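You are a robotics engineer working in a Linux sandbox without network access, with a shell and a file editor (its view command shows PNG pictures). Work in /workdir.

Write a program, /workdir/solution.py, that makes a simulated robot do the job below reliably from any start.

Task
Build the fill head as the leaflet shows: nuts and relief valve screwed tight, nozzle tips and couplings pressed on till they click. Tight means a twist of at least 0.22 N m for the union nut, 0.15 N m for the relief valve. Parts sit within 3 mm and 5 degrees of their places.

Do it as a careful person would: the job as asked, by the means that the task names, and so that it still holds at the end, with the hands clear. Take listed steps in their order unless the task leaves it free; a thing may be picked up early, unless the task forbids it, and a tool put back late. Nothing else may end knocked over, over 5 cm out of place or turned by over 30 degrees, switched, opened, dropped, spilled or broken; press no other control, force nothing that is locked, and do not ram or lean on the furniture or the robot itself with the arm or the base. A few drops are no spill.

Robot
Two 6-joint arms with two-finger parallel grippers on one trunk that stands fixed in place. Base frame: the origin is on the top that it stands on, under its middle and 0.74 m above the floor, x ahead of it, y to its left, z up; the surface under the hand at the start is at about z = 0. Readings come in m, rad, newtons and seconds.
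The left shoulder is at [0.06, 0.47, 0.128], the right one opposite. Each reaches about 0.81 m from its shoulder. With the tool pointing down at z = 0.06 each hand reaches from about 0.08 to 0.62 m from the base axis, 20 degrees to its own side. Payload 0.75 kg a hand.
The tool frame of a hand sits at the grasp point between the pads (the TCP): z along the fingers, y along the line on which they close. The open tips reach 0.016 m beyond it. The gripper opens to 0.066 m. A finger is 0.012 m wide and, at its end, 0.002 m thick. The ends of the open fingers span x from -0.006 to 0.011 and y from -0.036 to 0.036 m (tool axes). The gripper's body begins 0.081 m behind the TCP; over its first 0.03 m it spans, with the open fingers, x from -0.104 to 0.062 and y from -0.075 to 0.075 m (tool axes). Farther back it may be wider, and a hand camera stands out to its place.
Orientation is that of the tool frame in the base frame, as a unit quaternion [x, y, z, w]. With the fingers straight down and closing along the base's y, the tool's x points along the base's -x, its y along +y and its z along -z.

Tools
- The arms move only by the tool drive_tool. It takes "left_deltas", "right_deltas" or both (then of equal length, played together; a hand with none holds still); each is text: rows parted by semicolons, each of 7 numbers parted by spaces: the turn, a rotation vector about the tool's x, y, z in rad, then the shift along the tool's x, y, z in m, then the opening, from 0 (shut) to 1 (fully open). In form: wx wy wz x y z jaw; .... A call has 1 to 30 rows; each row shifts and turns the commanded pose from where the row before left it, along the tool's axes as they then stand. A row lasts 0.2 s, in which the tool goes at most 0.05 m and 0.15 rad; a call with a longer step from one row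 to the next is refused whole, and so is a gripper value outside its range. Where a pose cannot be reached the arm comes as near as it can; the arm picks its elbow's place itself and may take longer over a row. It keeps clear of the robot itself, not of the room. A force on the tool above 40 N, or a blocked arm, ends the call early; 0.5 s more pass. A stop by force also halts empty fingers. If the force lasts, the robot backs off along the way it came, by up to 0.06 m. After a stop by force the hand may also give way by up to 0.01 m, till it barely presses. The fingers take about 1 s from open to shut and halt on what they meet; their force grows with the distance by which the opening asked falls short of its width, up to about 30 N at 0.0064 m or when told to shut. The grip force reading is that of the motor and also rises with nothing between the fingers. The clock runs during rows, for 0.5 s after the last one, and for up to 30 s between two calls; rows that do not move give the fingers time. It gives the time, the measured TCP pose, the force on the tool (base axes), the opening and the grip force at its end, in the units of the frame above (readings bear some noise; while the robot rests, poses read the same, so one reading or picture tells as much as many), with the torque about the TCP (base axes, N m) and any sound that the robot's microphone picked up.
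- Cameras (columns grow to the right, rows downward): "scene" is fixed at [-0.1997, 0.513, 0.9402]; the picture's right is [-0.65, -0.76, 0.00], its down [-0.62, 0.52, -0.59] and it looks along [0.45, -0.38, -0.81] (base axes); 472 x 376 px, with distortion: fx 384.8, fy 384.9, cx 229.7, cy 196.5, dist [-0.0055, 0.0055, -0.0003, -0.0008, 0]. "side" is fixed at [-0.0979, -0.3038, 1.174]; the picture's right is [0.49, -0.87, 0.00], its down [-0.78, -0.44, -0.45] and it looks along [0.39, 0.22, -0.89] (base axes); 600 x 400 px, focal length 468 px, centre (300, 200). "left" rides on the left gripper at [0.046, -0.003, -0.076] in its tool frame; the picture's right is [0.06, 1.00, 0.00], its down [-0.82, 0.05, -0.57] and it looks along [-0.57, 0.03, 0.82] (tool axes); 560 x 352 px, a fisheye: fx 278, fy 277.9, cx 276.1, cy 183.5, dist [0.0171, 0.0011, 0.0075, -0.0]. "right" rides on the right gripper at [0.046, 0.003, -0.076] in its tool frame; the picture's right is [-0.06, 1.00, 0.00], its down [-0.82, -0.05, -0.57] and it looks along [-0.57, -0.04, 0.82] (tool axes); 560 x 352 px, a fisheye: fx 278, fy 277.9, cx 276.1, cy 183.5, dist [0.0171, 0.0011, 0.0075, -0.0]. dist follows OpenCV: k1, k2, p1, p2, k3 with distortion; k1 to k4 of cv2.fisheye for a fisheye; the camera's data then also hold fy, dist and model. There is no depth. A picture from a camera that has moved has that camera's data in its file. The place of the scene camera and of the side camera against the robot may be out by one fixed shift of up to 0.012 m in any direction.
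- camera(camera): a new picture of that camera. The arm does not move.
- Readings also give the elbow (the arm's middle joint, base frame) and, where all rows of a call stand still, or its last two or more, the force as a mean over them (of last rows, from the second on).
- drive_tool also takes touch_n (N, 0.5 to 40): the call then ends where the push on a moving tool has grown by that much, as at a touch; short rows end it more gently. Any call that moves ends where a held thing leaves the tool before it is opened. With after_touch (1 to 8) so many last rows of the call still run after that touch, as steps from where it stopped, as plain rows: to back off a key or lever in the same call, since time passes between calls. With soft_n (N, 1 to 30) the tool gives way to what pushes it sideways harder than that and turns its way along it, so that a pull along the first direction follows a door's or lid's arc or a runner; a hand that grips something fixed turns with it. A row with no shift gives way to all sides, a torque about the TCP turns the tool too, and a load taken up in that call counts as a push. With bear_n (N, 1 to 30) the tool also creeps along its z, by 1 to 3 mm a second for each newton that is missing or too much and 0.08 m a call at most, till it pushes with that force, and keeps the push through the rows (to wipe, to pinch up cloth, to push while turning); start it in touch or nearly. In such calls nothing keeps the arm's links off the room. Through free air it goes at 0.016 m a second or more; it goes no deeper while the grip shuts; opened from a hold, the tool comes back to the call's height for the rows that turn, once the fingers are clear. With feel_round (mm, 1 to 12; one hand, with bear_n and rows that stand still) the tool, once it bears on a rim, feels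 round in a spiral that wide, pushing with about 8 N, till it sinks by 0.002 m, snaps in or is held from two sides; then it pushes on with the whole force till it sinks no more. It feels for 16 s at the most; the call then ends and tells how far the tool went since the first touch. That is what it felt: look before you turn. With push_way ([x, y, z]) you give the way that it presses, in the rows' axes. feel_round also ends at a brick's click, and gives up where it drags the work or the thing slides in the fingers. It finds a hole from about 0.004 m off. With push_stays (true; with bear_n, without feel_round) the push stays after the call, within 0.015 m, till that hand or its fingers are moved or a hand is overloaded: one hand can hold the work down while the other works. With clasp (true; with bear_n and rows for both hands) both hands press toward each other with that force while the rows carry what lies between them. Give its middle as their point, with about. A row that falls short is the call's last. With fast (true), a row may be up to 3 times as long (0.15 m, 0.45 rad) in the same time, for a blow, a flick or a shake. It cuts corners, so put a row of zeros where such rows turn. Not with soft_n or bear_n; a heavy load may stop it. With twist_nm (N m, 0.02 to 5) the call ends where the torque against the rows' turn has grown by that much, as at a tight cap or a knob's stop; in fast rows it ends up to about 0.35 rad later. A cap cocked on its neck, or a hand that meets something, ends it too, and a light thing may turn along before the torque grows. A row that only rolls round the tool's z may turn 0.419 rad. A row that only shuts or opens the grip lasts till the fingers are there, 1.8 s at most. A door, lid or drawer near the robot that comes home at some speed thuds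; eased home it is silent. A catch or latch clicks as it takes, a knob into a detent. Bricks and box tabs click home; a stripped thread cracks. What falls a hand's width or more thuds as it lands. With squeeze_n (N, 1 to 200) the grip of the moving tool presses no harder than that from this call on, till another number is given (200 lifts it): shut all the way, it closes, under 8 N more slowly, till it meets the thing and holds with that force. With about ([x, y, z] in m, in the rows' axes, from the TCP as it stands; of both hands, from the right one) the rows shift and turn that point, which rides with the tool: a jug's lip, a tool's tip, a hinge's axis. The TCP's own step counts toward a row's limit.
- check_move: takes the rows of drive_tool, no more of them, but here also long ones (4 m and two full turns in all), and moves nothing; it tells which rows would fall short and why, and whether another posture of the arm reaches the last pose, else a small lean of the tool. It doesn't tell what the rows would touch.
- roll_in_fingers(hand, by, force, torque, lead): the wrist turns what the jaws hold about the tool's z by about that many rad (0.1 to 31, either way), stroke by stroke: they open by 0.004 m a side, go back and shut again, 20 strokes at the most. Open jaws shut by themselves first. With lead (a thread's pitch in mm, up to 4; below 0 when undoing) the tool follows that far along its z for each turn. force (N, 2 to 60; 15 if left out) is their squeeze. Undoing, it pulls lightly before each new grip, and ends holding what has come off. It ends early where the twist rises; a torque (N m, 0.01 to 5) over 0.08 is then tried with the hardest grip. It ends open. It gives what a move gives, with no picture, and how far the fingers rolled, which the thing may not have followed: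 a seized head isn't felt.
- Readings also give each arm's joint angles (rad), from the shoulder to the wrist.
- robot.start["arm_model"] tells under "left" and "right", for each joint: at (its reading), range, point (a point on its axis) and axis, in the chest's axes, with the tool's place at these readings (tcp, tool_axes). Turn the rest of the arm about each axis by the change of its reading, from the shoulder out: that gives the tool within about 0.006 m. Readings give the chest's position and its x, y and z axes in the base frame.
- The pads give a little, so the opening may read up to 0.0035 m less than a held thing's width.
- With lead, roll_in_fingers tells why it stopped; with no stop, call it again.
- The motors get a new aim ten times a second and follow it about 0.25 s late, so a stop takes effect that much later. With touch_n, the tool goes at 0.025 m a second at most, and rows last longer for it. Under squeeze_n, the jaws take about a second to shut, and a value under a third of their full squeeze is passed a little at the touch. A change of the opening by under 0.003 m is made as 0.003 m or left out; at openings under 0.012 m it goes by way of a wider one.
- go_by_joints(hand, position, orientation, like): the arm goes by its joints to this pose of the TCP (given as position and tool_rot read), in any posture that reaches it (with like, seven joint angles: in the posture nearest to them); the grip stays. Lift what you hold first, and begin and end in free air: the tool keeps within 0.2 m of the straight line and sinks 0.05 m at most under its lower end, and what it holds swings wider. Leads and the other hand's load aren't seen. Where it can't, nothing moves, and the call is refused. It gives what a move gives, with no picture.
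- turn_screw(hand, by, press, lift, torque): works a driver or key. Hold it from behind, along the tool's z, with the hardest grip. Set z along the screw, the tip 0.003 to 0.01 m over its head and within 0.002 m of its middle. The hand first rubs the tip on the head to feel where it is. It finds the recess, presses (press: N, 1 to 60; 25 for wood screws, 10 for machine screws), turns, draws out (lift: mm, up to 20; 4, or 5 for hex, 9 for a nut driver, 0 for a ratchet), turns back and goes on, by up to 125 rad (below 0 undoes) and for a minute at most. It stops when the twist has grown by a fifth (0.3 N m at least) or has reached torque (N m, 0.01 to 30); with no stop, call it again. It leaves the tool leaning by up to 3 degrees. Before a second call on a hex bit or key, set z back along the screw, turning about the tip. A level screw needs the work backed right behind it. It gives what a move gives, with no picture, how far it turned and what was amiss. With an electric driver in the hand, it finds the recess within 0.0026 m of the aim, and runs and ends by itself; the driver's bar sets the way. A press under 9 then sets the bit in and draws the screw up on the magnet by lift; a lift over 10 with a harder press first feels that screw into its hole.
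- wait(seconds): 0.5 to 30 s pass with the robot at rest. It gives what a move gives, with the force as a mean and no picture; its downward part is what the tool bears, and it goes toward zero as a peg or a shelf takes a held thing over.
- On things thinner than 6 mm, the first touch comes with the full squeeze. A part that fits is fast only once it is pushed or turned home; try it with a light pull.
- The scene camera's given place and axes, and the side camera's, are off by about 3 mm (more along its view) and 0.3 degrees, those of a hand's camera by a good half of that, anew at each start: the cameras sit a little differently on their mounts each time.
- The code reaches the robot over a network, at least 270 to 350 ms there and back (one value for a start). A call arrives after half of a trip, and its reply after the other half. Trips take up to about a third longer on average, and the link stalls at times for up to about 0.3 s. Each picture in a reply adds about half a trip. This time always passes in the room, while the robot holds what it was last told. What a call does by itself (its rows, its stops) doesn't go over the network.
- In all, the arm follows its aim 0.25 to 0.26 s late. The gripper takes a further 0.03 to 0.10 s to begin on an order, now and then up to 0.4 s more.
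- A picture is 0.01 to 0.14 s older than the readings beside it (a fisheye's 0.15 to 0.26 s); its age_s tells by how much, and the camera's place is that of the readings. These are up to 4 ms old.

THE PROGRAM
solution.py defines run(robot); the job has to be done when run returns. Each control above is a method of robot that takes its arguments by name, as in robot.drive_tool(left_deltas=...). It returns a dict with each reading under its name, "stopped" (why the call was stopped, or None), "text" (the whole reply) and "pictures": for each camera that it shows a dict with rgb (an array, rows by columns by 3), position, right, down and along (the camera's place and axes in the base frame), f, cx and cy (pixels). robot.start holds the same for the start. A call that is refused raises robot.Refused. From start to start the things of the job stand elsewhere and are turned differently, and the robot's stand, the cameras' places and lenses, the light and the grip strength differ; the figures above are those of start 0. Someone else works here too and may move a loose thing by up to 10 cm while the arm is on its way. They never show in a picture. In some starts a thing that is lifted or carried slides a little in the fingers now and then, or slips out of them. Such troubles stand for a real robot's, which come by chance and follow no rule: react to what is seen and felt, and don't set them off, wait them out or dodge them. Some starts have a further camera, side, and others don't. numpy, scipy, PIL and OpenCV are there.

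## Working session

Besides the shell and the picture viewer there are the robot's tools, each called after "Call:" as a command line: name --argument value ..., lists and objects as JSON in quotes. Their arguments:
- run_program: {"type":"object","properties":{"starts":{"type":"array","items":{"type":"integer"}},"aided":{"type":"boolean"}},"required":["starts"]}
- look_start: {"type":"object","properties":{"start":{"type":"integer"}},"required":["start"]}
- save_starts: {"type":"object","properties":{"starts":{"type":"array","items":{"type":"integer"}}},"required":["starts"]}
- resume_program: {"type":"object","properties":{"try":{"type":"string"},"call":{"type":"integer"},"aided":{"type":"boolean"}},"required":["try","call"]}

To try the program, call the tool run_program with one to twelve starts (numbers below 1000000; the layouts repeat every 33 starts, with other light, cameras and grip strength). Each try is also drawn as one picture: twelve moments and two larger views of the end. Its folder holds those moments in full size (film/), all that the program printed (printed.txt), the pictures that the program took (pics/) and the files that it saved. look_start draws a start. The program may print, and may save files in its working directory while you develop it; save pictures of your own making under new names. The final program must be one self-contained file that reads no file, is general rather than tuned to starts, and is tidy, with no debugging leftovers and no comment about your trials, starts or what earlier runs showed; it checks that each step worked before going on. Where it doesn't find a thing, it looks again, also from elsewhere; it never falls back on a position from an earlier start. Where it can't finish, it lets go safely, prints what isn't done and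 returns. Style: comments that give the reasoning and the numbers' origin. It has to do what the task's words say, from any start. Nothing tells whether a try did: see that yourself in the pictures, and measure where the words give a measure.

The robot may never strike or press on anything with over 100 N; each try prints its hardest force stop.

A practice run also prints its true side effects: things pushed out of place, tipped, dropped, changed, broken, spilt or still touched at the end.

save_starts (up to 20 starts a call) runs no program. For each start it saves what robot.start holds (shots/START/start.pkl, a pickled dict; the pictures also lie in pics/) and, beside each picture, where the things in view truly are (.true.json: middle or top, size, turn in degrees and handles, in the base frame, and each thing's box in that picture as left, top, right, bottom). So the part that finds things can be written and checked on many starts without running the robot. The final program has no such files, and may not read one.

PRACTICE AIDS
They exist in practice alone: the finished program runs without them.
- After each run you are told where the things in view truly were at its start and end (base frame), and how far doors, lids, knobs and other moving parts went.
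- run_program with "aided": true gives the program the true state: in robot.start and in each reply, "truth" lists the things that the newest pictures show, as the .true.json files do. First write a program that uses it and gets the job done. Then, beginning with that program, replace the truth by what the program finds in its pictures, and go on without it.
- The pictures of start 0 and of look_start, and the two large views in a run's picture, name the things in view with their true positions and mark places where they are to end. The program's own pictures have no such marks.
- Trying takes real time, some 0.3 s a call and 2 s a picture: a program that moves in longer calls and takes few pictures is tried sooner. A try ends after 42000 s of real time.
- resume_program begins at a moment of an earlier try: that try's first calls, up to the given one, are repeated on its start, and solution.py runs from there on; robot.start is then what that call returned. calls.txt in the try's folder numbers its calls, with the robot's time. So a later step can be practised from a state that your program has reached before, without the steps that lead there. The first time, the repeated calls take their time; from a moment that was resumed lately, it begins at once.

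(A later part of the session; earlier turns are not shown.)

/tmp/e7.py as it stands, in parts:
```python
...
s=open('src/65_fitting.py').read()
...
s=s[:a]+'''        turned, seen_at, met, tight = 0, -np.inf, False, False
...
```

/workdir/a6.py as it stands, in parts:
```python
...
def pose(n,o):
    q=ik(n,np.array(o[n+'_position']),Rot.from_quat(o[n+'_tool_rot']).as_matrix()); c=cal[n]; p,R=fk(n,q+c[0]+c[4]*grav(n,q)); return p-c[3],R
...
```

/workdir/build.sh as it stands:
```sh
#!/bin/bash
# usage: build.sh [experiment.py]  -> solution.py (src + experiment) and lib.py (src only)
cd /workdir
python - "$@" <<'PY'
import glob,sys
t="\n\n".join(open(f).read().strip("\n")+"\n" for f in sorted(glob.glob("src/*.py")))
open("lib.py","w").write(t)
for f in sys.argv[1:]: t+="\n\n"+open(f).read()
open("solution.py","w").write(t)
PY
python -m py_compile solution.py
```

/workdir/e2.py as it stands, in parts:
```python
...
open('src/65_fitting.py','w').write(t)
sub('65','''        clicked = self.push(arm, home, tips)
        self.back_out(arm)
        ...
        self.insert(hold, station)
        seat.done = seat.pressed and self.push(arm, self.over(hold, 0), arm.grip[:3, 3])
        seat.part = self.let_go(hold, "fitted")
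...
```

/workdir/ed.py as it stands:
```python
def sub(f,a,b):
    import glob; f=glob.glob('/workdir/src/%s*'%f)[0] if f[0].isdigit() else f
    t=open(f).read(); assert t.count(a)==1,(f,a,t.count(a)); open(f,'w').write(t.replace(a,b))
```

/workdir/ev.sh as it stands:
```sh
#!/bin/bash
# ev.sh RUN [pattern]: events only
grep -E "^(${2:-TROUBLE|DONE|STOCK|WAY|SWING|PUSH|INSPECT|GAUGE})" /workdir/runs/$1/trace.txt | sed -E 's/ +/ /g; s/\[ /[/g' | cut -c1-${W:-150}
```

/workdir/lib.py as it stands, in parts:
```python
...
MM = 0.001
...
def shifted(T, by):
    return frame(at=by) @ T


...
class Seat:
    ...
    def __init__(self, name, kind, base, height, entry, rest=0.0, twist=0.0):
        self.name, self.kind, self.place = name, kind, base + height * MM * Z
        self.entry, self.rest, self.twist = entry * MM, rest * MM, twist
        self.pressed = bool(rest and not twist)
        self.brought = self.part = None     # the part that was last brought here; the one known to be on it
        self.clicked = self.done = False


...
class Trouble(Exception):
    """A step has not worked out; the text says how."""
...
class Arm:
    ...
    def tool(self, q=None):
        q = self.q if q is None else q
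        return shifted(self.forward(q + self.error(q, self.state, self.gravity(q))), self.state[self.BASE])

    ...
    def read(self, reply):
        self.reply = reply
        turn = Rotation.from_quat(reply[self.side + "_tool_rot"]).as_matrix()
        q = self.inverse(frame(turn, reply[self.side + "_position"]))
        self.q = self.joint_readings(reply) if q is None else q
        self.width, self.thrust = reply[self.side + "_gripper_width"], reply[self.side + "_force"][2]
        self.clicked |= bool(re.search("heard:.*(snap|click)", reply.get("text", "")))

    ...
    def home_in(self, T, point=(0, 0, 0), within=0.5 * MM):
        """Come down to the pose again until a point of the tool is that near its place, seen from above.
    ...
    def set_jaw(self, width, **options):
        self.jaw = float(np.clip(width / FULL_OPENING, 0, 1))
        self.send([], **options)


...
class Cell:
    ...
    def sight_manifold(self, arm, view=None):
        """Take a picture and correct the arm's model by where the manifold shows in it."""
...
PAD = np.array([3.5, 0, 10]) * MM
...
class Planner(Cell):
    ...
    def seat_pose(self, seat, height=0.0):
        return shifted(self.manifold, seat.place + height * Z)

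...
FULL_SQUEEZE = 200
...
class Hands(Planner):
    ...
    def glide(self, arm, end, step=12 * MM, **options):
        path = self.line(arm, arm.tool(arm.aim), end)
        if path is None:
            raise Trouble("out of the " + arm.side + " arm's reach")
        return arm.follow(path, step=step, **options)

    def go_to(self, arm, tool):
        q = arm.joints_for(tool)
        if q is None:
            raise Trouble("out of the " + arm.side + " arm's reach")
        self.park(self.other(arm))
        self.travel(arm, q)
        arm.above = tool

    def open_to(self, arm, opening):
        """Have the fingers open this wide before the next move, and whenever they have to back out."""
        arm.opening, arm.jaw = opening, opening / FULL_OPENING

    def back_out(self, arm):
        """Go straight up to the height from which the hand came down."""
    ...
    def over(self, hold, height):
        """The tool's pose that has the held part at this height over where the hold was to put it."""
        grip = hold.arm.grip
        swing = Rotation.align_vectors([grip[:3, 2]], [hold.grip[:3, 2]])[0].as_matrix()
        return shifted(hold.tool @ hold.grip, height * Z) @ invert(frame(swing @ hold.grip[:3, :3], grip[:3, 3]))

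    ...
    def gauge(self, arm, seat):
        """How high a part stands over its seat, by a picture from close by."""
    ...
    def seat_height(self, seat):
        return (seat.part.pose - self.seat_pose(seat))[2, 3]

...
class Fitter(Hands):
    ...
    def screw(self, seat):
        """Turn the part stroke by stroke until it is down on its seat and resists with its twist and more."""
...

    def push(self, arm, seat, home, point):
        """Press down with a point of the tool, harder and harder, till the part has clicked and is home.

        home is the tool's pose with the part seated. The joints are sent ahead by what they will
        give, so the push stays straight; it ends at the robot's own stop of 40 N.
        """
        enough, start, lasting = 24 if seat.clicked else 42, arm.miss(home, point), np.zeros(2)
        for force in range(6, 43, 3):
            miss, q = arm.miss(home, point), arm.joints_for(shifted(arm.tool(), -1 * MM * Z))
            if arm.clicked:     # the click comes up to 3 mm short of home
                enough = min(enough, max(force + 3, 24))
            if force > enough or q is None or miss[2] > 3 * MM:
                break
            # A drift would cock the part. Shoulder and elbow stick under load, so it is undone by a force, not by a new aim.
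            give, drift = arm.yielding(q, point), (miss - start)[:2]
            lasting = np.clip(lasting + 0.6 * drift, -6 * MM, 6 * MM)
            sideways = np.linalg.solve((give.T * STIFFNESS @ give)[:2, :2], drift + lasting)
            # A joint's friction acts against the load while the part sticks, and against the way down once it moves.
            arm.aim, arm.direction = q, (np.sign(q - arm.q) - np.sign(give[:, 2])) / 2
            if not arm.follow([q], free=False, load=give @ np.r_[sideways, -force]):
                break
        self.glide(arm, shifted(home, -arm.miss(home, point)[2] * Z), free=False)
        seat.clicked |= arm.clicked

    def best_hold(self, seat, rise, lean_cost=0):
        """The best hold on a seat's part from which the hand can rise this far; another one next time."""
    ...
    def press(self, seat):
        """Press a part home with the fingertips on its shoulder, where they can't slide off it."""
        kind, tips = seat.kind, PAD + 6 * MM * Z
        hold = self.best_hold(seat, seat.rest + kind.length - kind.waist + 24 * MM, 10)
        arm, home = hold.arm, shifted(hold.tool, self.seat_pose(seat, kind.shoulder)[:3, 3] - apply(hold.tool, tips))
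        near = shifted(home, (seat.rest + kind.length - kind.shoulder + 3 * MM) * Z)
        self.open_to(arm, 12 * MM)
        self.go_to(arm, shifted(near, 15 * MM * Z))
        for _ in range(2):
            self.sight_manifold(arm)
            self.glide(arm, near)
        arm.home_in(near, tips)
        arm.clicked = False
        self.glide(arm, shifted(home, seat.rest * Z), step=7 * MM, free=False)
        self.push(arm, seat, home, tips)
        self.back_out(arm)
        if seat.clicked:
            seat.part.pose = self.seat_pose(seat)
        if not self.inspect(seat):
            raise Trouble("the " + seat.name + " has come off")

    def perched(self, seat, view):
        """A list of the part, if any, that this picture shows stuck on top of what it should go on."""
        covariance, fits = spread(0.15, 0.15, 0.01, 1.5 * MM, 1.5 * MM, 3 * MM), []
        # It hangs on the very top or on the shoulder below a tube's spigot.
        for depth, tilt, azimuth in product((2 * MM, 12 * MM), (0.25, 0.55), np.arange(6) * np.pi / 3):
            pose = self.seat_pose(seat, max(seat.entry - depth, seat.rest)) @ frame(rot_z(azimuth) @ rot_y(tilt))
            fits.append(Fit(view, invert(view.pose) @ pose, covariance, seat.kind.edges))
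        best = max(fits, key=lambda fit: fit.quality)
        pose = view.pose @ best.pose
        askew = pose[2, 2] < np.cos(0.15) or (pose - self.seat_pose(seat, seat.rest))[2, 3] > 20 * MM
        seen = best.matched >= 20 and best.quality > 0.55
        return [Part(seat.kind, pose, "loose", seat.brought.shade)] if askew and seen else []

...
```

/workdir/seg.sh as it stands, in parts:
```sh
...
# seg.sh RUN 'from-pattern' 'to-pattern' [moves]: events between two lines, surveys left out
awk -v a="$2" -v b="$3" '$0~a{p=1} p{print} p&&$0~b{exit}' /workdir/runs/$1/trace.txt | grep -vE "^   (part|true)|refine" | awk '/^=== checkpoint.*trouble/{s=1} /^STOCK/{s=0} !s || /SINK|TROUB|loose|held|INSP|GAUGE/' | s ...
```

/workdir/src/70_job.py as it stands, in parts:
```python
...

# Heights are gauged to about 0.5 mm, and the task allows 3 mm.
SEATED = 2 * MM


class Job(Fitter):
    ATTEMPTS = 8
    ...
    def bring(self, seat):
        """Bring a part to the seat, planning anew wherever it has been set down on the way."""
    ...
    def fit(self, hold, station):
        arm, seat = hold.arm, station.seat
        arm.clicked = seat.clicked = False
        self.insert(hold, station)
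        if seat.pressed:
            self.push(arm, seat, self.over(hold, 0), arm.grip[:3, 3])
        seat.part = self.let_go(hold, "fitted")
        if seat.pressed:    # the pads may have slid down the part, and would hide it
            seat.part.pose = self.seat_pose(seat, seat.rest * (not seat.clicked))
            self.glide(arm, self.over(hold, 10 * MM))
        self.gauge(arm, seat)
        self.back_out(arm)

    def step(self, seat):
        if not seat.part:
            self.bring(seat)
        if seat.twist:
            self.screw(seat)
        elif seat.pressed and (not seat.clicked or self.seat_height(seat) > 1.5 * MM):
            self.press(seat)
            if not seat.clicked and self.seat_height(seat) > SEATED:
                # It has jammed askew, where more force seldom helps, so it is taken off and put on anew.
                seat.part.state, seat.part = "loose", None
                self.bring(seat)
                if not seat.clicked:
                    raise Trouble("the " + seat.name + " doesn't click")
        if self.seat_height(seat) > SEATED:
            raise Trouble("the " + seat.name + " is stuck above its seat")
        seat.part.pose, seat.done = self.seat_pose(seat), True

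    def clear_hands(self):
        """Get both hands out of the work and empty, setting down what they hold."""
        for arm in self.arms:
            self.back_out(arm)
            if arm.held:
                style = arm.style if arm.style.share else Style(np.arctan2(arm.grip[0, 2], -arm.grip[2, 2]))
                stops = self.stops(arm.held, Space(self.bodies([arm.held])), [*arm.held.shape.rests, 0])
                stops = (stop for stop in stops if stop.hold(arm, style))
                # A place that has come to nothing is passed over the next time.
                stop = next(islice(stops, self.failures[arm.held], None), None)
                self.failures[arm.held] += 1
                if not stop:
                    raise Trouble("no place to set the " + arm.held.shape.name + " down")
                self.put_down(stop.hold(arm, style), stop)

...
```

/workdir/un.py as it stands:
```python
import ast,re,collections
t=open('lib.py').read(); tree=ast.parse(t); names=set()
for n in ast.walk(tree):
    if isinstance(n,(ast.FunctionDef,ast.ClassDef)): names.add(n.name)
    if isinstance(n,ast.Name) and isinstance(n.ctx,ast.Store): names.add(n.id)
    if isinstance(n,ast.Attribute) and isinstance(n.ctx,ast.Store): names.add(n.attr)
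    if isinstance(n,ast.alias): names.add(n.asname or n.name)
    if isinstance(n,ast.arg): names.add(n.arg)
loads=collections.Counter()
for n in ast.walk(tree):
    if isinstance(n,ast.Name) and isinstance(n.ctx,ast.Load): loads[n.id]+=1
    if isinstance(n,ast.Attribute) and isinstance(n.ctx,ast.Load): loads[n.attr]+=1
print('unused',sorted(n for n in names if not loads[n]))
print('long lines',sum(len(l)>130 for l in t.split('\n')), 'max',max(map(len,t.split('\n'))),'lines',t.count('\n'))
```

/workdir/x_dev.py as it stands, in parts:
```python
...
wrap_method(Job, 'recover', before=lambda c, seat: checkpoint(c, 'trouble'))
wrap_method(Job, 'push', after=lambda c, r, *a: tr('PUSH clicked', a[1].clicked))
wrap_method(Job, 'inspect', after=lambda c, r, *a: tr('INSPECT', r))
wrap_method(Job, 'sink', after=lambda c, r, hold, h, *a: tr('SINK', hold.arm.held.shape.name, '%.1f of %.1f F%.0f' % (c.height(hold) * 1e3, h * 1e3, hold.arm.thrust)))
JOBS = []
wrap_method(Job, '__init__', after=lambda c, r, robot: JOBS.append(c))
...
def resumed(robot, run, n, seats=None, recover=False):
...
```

Call:
resume_program --try "056_start74" --call 1203

```text
start 74: the program ran to its end; ended at 2462 s after 45 calls; force stops 0; side effects: fh tip is still touched; picture: runs/057_start74/film.png
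truly, at the start (base frame, m): fill tube middle [0.31, 0.411, 0.066], turned -95.0 degrees; can bell middle [0.523, -0.429, 0.015], turned 24.0 degrees; fill tube middle [0.306, 0.367, 0.066], turned -95.0 degrees; can bell middle [0.328, -0.242, 0.015], turned 70.0 degrees; fill tube middle [0.303, 0.322, 0.066], turned -95.0 degrees; can bell middle [0.403, 0.085, 0.015], turned 47.0 degrees; fill tube middle [0.299, 0.277, 0.066], turned -95.0 degrees; can bell middle [0.202, -0.353, 0.015], turned -95.0 degrees; union nut middle [0.453, 0.171, 0.009], turned 126.0 degrees; nozzle tip middle [0.124, -0.178, 0.009], turned -116.0 degrees; union nut middle [0.382, 0.23, 0.009], turned -164.0 degrees; nozzle tip middle [0.469, -0.189, 0.009], turned 176.0 degrees; union nut middle [0.16, 0.235, 0.009], turned -58.0 degrees; nozzle tip middle [0.434, -0.108, 0.009], turned -42.0 degrees; union nut middle [0.213, 0.412, 0.009], turned 168.0 degrees; nozzle tip middle [0.304, -0.427, 0.009], turned -40.0 degrees
truly, at the end (base frame, m): fill tube middle [0.332, 0.125, 0.102], turned -124.0 degrees; can bell middle [0.332, 0.125, 0.081], turned 152.0 degrees; fill tube middle [0.332, 0.055, 0.102], turned -143.0 degrees; can bell middle [0.332, -0.085, 0.081], turned 93.0 degrees; fill tube middle [0.332, -0.015, 0.102], turned -147.0 degrees; can bell middle [0.331, -0.015, 0.081], turned 90.0 degrees; fill tube middle [0.332, -0.085, 0.102], turned -170.0 degrees; can bell middle [0.332, 0.055, 0.081], turned 151.0 degrees; nozzle tip middle [0.124, -0.178, 0.009], turned -116.0 degrees; nozzle tip middle [0.332, -0.015, 0.162], turned 82.0 degrees; nozzle tip middle [0.332, -0.086, 0.16], turned -11.0 degrees; union nut middle [0.332, 0.125, 0.057], turned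 -75.0 degrees; nozzle tip middle [0.304, -0.427, 0.009], turned -40.0 degrees; relief valve middle [0.281, 0.02, 0.065], turned -161.0 degrees; beer coupling middle [0.126, 0.079, 0.012], turned 12.0 degrees; gas coupling middle [0.167, -0.045, 0.012], turned -81.0 degrees
```

```bash
cd /workdir; rm -rf runs/057*/pics; grep -v sight_manifold runs/057_start74/trace.txt | sed -E 's/ +/ /g; s/\[ /[/g; s/ Mz [-0-9.]+//; s/ stops so far: [0-9]*, the hardest at [0-9]* N//' | cut -c1-110
```

```text
 1204 2403s r [328 -11 199] off [-1.8 1.3 0.8] w27.5 g0 F [-8 -14 -6] 
 1206 2406s r [329 -11 176] off [-1.2 0.9 -1.7] w27.5 g0 F [10 18 5] 
 v1 lean_fit n60 sh1.00 q0.94 d [-0.2 0.6 0.5] ax [4.3 -2.7 -0.2]
LEAN q0.94 [-0.2 0.6 0.5] [4.3 -2.7]
TEST squeeze
 1208 2408s r [332 -14 171] off [2.4 -1.9 -0.2] w27.5 g0 F [12 17 4] 
 1209 2410s r [331 -13 170] off [0.7 -1.3 -0.9] w27.5 g0 F [11 16 6] 
 1210 2412s r [329 -12 171] off [-0.8 -0.4 0.1] w27.5 g0 F [6 11 1] 
 1211 2413s r [329 -10 175] off [-0.4 1.6 4.1] w27.5 g0 F [4 5 0] 
 1212 2415s r [330 -12 168] off [0.6 -0. -2.8] w27.5 g0 F [11 17 5] 
 1213 2416s r [329 -12 168] off [-0.7 -0.1 -0.1] w27.5 g0 F [11 16 4] 
 1214 2417s r [329 -13 168] off [-0.4 -0.5 0.2] w16.8 g33 F [7 10 1] 
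 1215 2419s r [329 -13 168] off [-0.6 -0.5 0.4] w27.7 g0 F [7 12 2] 
 1216 2420s r [329 -13 180] off [-0.5 -0.6 2.1] w27.7 g0 F [-10 -15 -7] 
 v2 lean_fit n56 sh0.97 q0.94 d [0.1 0.4 0.9] ax [2.9 -2.2 -0.1]
LEAN q0.94 [0.1 0.4 0.9] [2.9 -2.2]
TEST push
 1218 2422s r [330 -13 169] off [-0. -0.7 -1.7] w27.7 g0 F [1 0 -4] 
 1219 2424s r [330 -11 176] off [0.1 1.1 5.1] w27.7 g0 F [0 1 -2] 
 1220 2426s r [330 -12 168] off [0.2 0.4 -3.2] w27.7 g0 F [10 16 4] 
 1221 2427s r [330 -13 169] off [0.5 -0.7 -1.6] w27.7 g0 F [10 16 4] 
 1222 2429s r [330 -11 170] off [0.3 0.6 -1. ] w27.7 g0 F [11 18 5] 
 1223 2430s r [330 -12 168] off [-0.3 -0. 0.5] w27.7 g0 F [10 16 5] 
 1224 2432s r [330 -12 169] off [-0.1 -0.3 0.6] w16.6 g32 F [9 15 3] 
 1225 2433s r [330 -12 168] off [-0.1 -0. 0.9] w16.6 g32 F [5 8 7] 
 1226 2434s r [330 -12 168] off [-0.1 -0.1 1. ] w16.6 g32 F [9 17 16] 
 1227 2435s r [329 -12 168] off [-0.1 -0. 0.9] w16.6 g32 F [10 15 18] 
 1228 2437s r [329 -13 168] off [-0.3 -0.2 0.7] w16.5 g32 F [2 3 11] 
 1229 2438s r [329 -13 168] off [-0.1 -0.1 0.7] w16.5 g32 F [3 7 19] 
 1230 2439s r [329 -13 168] off [-0.1 -0. 1. ] w16.3 g32 F [9 17 26] 
 1231 2440s r [329 -13 167] off [-0.2 -0.1 0.8] w16.3 g32 F [10 18 27] 
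 1232 2442s r [329 -12 167] off [-0.5 -0. 0.2] w16.3 g32 F [-8 -14 -1] 
PUSH clicked True
 1233 2443s r [330 -12 169] off [-0.3 0.7 1.8] w28.5 g0 F [-6 -10 -3] 
 1234 2445s r [328 -12 180] off [-1.4 -0.4 2.1] w28.5 g0 F [-9 -16 -6] 
 v3 lean_fit n60 sh1.00 q0.95 d [0.1 0.4 0.7] ax [-0.5 -0.7 -0. ]
LEAN q0.95 [0.1 0.4 0.7] [-0.5 -0.7]
TEST pull
 1236 2447s r [330 -12 171] off [0.6 -0.1 -0.3] w28.5 g0 F [10 17 5] 
 1237 2449s r [330 -12 169] off [-0.1 0.3 -2. ] w28.5 g0 F [8 15 3] 
 1238 2450s r [330 -11 168] off [0.3 0.6 -0.3] w28.5 g0 F [10 16 4] 
 1239 2451s r [330 -12 168] off [0.3 0.1 -0.2] w16.3 g32 F [8 13 2] 
 1240 2453s r [330 -12 168] off [0.2 0.2 -3.4] w16.3 g32 F [-8 -14 -4] 
 1241 2454s r [330 -12 168] off [0.3 0.3 -6.3] w16.3 g32 F [-10 -16 -6] 
 1242 2455s r [330 -12 168] off [0.3 0.3 -9.3] w16.3 g32 F [-9 -16 -9] 
 1243 2456s r [330 -12 168] off [0.4 0.4 -12.2] w16.3 g32 F [-10 -16 -11] 
 1244 2458s r [330 -11 168] off [0.6 0.5 -15.2] w16.3 g32 F [-12 -17 -14] 
 1245 2459s r [330 -11 168] off [0.6 0.6 -18.1] w16.3 g32 F [-12 -18 -18] 
 1246 2460s r [331 -11 168] off [0.7 0.7 -21.1] w16.3 g32 F [-12 -19 -20] 
 1247 2461s r [330 -11 169] off [0.6 0.8 -22.5] w16.3 g32 F [-10 -16 -19] 
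 v4 lean_fit n29 sh0.97 q0.93 d [0.3 0.4 2.7] ax [0.9 1.3 -0. ]
LEAN q0.93 [0.3 0.4 2.7] [0.9 1.3]
```

```bash
cd /workdir; for f in runs/05[0235]*/trace.txt; do grep "^GAUGE black" $f | sed -E 's/.*BEER \[ *([-0-9.]+) +([-0-9.]+) +([-0-9.]+) *\].*/\3/' | tr '\n' '>' ; echo -n "  "; done; echo; awk '/^WAY black/{b=""} {b=b"\n"$0} /^PUSH/{if(!p)last=b} /^GAUGE black/{if(!p)print last; p=1}' runs/055_start104/trace.txt | tail -12 | sed -E 's/ +/ /g; s/\[ /[/g; s/ Mz [-0-9.]+//' | cut -c1-100
```

```text
1.4>  2.2>0.7>    0.5>  0.8>  0.7>  1.>  0.7>  2.5>0.3>  1.9>1.2>  1.9>0.7>  2.5>-0.6>  2.>0.8>  1.5>  0.4>  1.>  0.7>  0.3>  3.1>0.8>  0.4>  2.3>1.1>  0.1>  0.7>  1.9>0.7>  1.2>  2.3>1.1>  2.1>0.7>  1.3>  1.9>1.>  1.7>1.>  1.2>  0.8>  
 1169 2483s l [274 91 78] off [-0. -0. 0.8] w23.7 g33 F [1 -1 10] 
 1170 2485s l [274 91 78] off [0.1 -0. 0.9] w23.7 g33 F [0 -4 12] 
 1171 2486s l [274 91 78] off [-0.1 0.1 0.6] w23.7 g33 F [2 -4 14] 
 1172 2487s l [274 91 77] off [0.1 -0.1 0.5] w23.7 g33 F [4 -10 18] 
 1173 2488s l [274 91 77] off [-0.2 0.3 0.4] w23.7 g32 F [5 -10 19] 
 1174 2490s l [274 91 76] off [-0. -0. 0.3] w23.7 g33 F [4 -10 22] 
 1175 2491s l [274 91 74] off [-0. -0.3 -1.2] w23.7 g33 F [6 -14 20] 
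 1176 2492s l [274 91 72] off [-0. -0. -0.6] w23.7 g33 F [6 -14 26] heard: snap
 1177 2494s l [273 91 71] off [-0.3 -0. -0.7] w23.7 g33 F [6 -15 28] 
 1178 2495s l [273 91 68] off [-0.6 0.1 -1.5] w23.7 g32 F [8 -18 28] 
 1179 2497s l [273 91 68] off [-0.1 -0.7 0.3] w23.7 g33 F [-6 8 -4] 
PUSH clicked True
```

```bash
cd /workdir; cat > e26.py <<'EOF'
from ed import sub
sub('25', '''        self.clicked = self.done = False
''', '''        self.done = False
''')
sub('65', '''    def push(self, arm, seat, home, point):
''', '''    def clicked(self):
        """Whether a click has been heard since a part was last brought to its seat."""
        return any(arm.clicked for arm in self.arms)

    def push(self, arm, home, point):
''')
sub('65', "enough, start, lasting = 24 if seat.clicked else 42, arm", "enough, start, lasting = 42, arm")
sub('65', "            if arm.clicked:     # the click", "            if self.clicked():      # the click")
sub('65', '''        seat.clicked |= arm.clicked
''', '')
sub('65', '''        arm.clicked = False
''', '')
sub('65', "self.push(arm, seat, home, tips)", "self.push(arm, home, tips)")
sub('65', "        if seat.clicked:\n", "        if self.clicked():\n")
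sub('65', '''    def perched(self, seat, view):
''', '''    def straighten(self, seat):
        """Grip a part that has clicked askew and push it again: the pads set it upright."""
        rise = seat.entry + 30 * MM
        hold = self.best_hold(seat, rise, 10)
        arm = hold.arm
        self.open_to(arm, hold.opening)
        self.go_to(arm, shifted(hold.tool, rise * Z))
        for height in (10 * MM, 3 * MM):
            self.sight_manifold(arm)
            self.glide(arm, shifted(hold.tool, height * Z))
        arm.home_in(shifted(hold.tool, 3 * MM * Z), PAD)
        self.glide(arm, hold.tool, free=False)
        arm.set_jaw(0, squeeze_n=FULL_SQUEEZE)
        self.push(arm, arm.tool(), PAD)
        arm.set_jaw(hold.opening)
        self.glide(arm, shifted(hold.tool, 10 * MM * Z))
        self.gauge(arm, seat)
        self.back_out(arm)

    def perched(self, seat, view):
''')
sub('70', '''# Heights are gauged to about 0.5 mm, and the task allows 3 mm.
SEATED = 2 * MM


''', '')
sub('70', '''        arm.clicked = seat.clicked = False
''', '''        for each in self.arms:
            each.clicked = False
''')
sub('70', "self.push(arm, seat, self.over(hold, 0)", "self.push(arm, self.over(hold, 0)")
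sub('70', "(not seat.clicked))", "(not self.clicked()))")
src=open('src/70_job.py').read()
old=src[src.index('    def step(self, seat):'):src.index('    def clear_hands')]
sub('70', old, '''    def sits(self, seat, share):
        """Whether a part was gauged within this share of the task's 3 mm and 5 degrees."""
        return self.seat_height(seat) < share * 3 * MM and seat.part.pose[2, 2] > np.cos(share * np.radians(5))

    def make_fast(self, seat):
        """Do what the first push has left undone."""
        if not self.clicked() or self.seat_height(seat) > 1.5 * MM:
            self.press(seat)
        # Short of its click a part stands 2.5 mm high or more; if it is right down, the click went unheard.
        if not (self.clicked() or self.sits(seat, 0.3)):
            # It has jammed, where more force seldom helps, so it is taken off and put on anew.
            seat.part.state, seat.part = "loose", None
            self.bring(seat)
            if not self.clicked():
                raise Trouble("the " + seat.name + " doesn't click")
        if not self.sits(seat, 0.5):
            self.straighten(seat)

    def step(self, seat):
        if not seat.part:
            self.bring(seat)
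        if seat.twist:
            self.screw(seat)
        if seat.pressed:
            self.make_fast(seat)
        # The gauge is good to about 0.5 mm and 1 degree.
        if not self.sits(seat, 0.7):
            raise Trouble("the " + seat.name + " stands too high or askew")
        seat.part.pose, seat.done = self.seat_pose(seat), True

''')
EOF
python e26.py; sed -i "s/tr('PUSH clicked', a\[1\].clicked)/tr('PUSH clicked', c.clicked())/" x_dev.py; sed -i "s/^JOBS = \[\]/wrap_method(Job, 'straighten', before=lambda c, *a: tr('STRAIGHTEN'))\nJOBS = []/" x_dev.py; grep -n "clicked" src/*.py | cut -c1-150; sed -n 86,92p x_dev.py
cat > x_e.py <<'EOF'
_restore0, _sits0, FORCED = restore, Job.sits, set()
def restore(*a):
    job = _restore0(*a)
    seat = next(s for s in job.seats if s.name == 'nozzle tip 3'); seat.done = False
    return job
def _sits(self, seat, share):
    if share == 0.5 and seat.name not in FORCED and seat.name != 'nozzle tip 3':
        FORCED.add(seat.name); return False
    return _sits0(self, seat, share)
Job.sits = _sits
def run(robot): resumed(robot, '056_start74', 1203, recover=True)
EOF
./build.sh x_dev.py x_e.py; python un.py
```

```text
src/40_arm.py:44:        self.clicked = False
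src/40_arm.py:185:        self.clicked |= bool(re.search("heard:.*(snap|click)", reply.get("text", "")))
src/65_fitting.py:88:    def clicked(self):
src/65_fitting.py:90:        return any(arm.clicked for arm in self.arms)
src/65_fitting.py:93:        """Press down with a point of the tool, harder and harder, till the part has clicked and is home.
src/65_fitting.py:101:            if self.clicked():      # the click comes up to 3 mm short of home
src/65_fitting.py:140:        if self.clicked():
src/65_fitting.py:146:        """Grip a part that has clicked askew and push it again: the pads set it upright."""
src/70_job.py:33:            each.clicked = False
src/70_job.py:39:            seat.part.pose = self.seat_pose(seat, seat.rest * (not self.clicked()))
src/70_job.py:50:        if not self.clicked() or self.seat_height(seat) > 1.5 * MM:
src/70_job.py:53:        if not (self.clicked() or self.sits(seat, 0.3)):
src/70_job.py:57:            if not self.clicked():
    f = getattr(cls, name)
    def g(self, *a, **k):
        if before: before(self, *a, **k)
        r = f(self, *a, **k)
        if after: after(self, r, *a, **k)
        return r
    setattr(cls, name, g)
unused ['_']
long lines 0 max 129 lines 2350
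```

Call:
resume_program --try "056_start74" --call 1203

```text
start 74: the program ran to its end; ended at 3054 s after 377 calls; force stops 0; side effects: none; picture: runs/058_start74/film.png
truly, at the start (base frame, m): fill tube middle [0.31, 0.411, 0.066], turned -95.0 degrees; can bell middle [0.523, -0.429, 0.015], turned 24.0 degrees; fill tube middle [0.306, 0.367, 0.066], turned -95.0 degrees; can bell middle [0.328, -0.242, 0.015], turned 70.0 degrees; fill tube middle [0.303, 0.322, 0.066], turned -95.0 degrees; can bell middle [0.403, 0.085, 0.015], turned 47.0 degrees; fill tube middle [0.299, 0.277, 0.066], turned -95.0 degrees; can bell middle [0.202, -0.353, 0.015], turned -95.0 degrees; union nut middle [0.453, 0.171, 0.009], turned 126.0 degrees; nozzle tip middle [0.124, -0.178, 0.009], turned -116.0 degrees; union nut middle [0.382, 0.23, 0.009], turned -164.0 degrees; nozzle tip middle [0.469, -0.189, 0.009], turned 176.0 degrees; union nut middle [0.16, 0.235, 0.009], turned -58.0 degrees; nozzle tip middle [0.434, -0.108, 0.009], turned -42.0 degrees; union nut middle [0.213, 0.412, 0.009], turned 168.0 degrees; nozzle tip middle [0.304, -0.427, 0.009], turned -40.0 degrees
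truly, at the end (base frame, m): fill tube middle [0.332, 0.125, 0.102], turned -124.0 degrees; can bell middle [0.332, 0.125, 0.081], turned 152.0 degrees; fill tube middle [0.332, 0.055, 0.102], turned -143.0 degrees; can bell middle [0.332, -0.085, 0.081], turned 93.0 degrees; fill tube middle [0.332, -0.015, 0.102], turned -147.0 degrees; can bell middle [0.331, -0.015, 0.081], turned 90.0 degrees; fill tube middle [0.332, -0.085, 0.102], turned -170.0 degrees; can bell middle [0.332, 0.055, 0.081], turned 151.0 degrees; union nut middle [0.332, -0.085, 0.057], turned -153.0 degrees; nozzle tip middle [0.332, 0.055, 0.16], turned -93.0 degrees; union nut middle [0.332, -0.015, 0.057], turned -98.0 degrees; nozzle tip middle [0.332, -0.015, 0.16], turned 82.0 degrees; union nut middle [0.332, 0.055, 0.057], turned -68.0 degrees; nozzle tip middle [0.332, -0.086, 0.16], turned -11.0 degrees; union nut middle [0.332, 0.125, 0.057], turned -75.0 degrees; nozzle tip middle [0.332, 0.125, 0.16], turned -23.0 degrees
```

```bash
cd /workdir; rm -rf runs/058*/pics; ./ev.sh 058_start74 'TROUBLE|DONE|PUSH|GAUGE|STRAIGHTEN'
```

```text
GAUGE nozzle tip 3 [-0.4 0.3 0.5] ax [4. -2.5]
STRAIGHTEN
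PUSH clicked True
GAUGE nozzle tip 3 [0.1 0.3 0.8] ax [0.6 0.7]
DONE nozzle tip 3 1232 2441s cpu 3 mem 106
PUSH clicked True
GAUGE nozzle tip 2 [-0.1 0.1 0.5] ax [0.6 -0.3]
STRAIGHTEN
PUSH clicked True
GAUGE nozzle tip 2 [-0.3 0.3 0.7] ax [0.4 -0.3]
DONE nozzle tip 2 1322 2597s cpu 17 mem 110
PUSH clicked True
GAUGE nozzle tip 1 [-0.1 0.1 0.5] ax [0.4 0.1]
STRAIGHTEN
PUSH clicked True
GAUGE nozzle tip 1 [-0.1 0. 0.2] ax [0.6 0.1]
DONE nozzle tip 1 1397 2722s cpu 22 mem 110
PUSH clicked True
GAUGE grey coupling on GAS [0.3 -0.7 0.5] ax [-0.1 0.3]
STRAIGHTEN
PUSH clicked True
GAUGE grey coupling on GAS [0.3 -1. 0.6] ax [0.3 0.8]
DONE grey coupling on GAS 1503 2914s cpu 44 mem 116
PUSH clicked True
GAUGE black coupling on BEER [0.7 -0.4 1. ] ax [0. -0.2]
STRAIGHTEN
PUSH clicked True
GAUGE black coupling on BEER [0.4 -0.2 0.9] ax [0. -0.]
DONE black coupling on BEER 1578 3046s cpu 53 mem 117
```

```bash
cd /workdir; ./build.sh x_dev.py; python un.py; rm -rf src_058; cp -r src src_058; rm -rf runs/050*/views runs/051*/views runs/052*/views; du -sh runs
```

```text
unused ['_']
long lines 0 max 129 lines 2350
2.3G	runs
```

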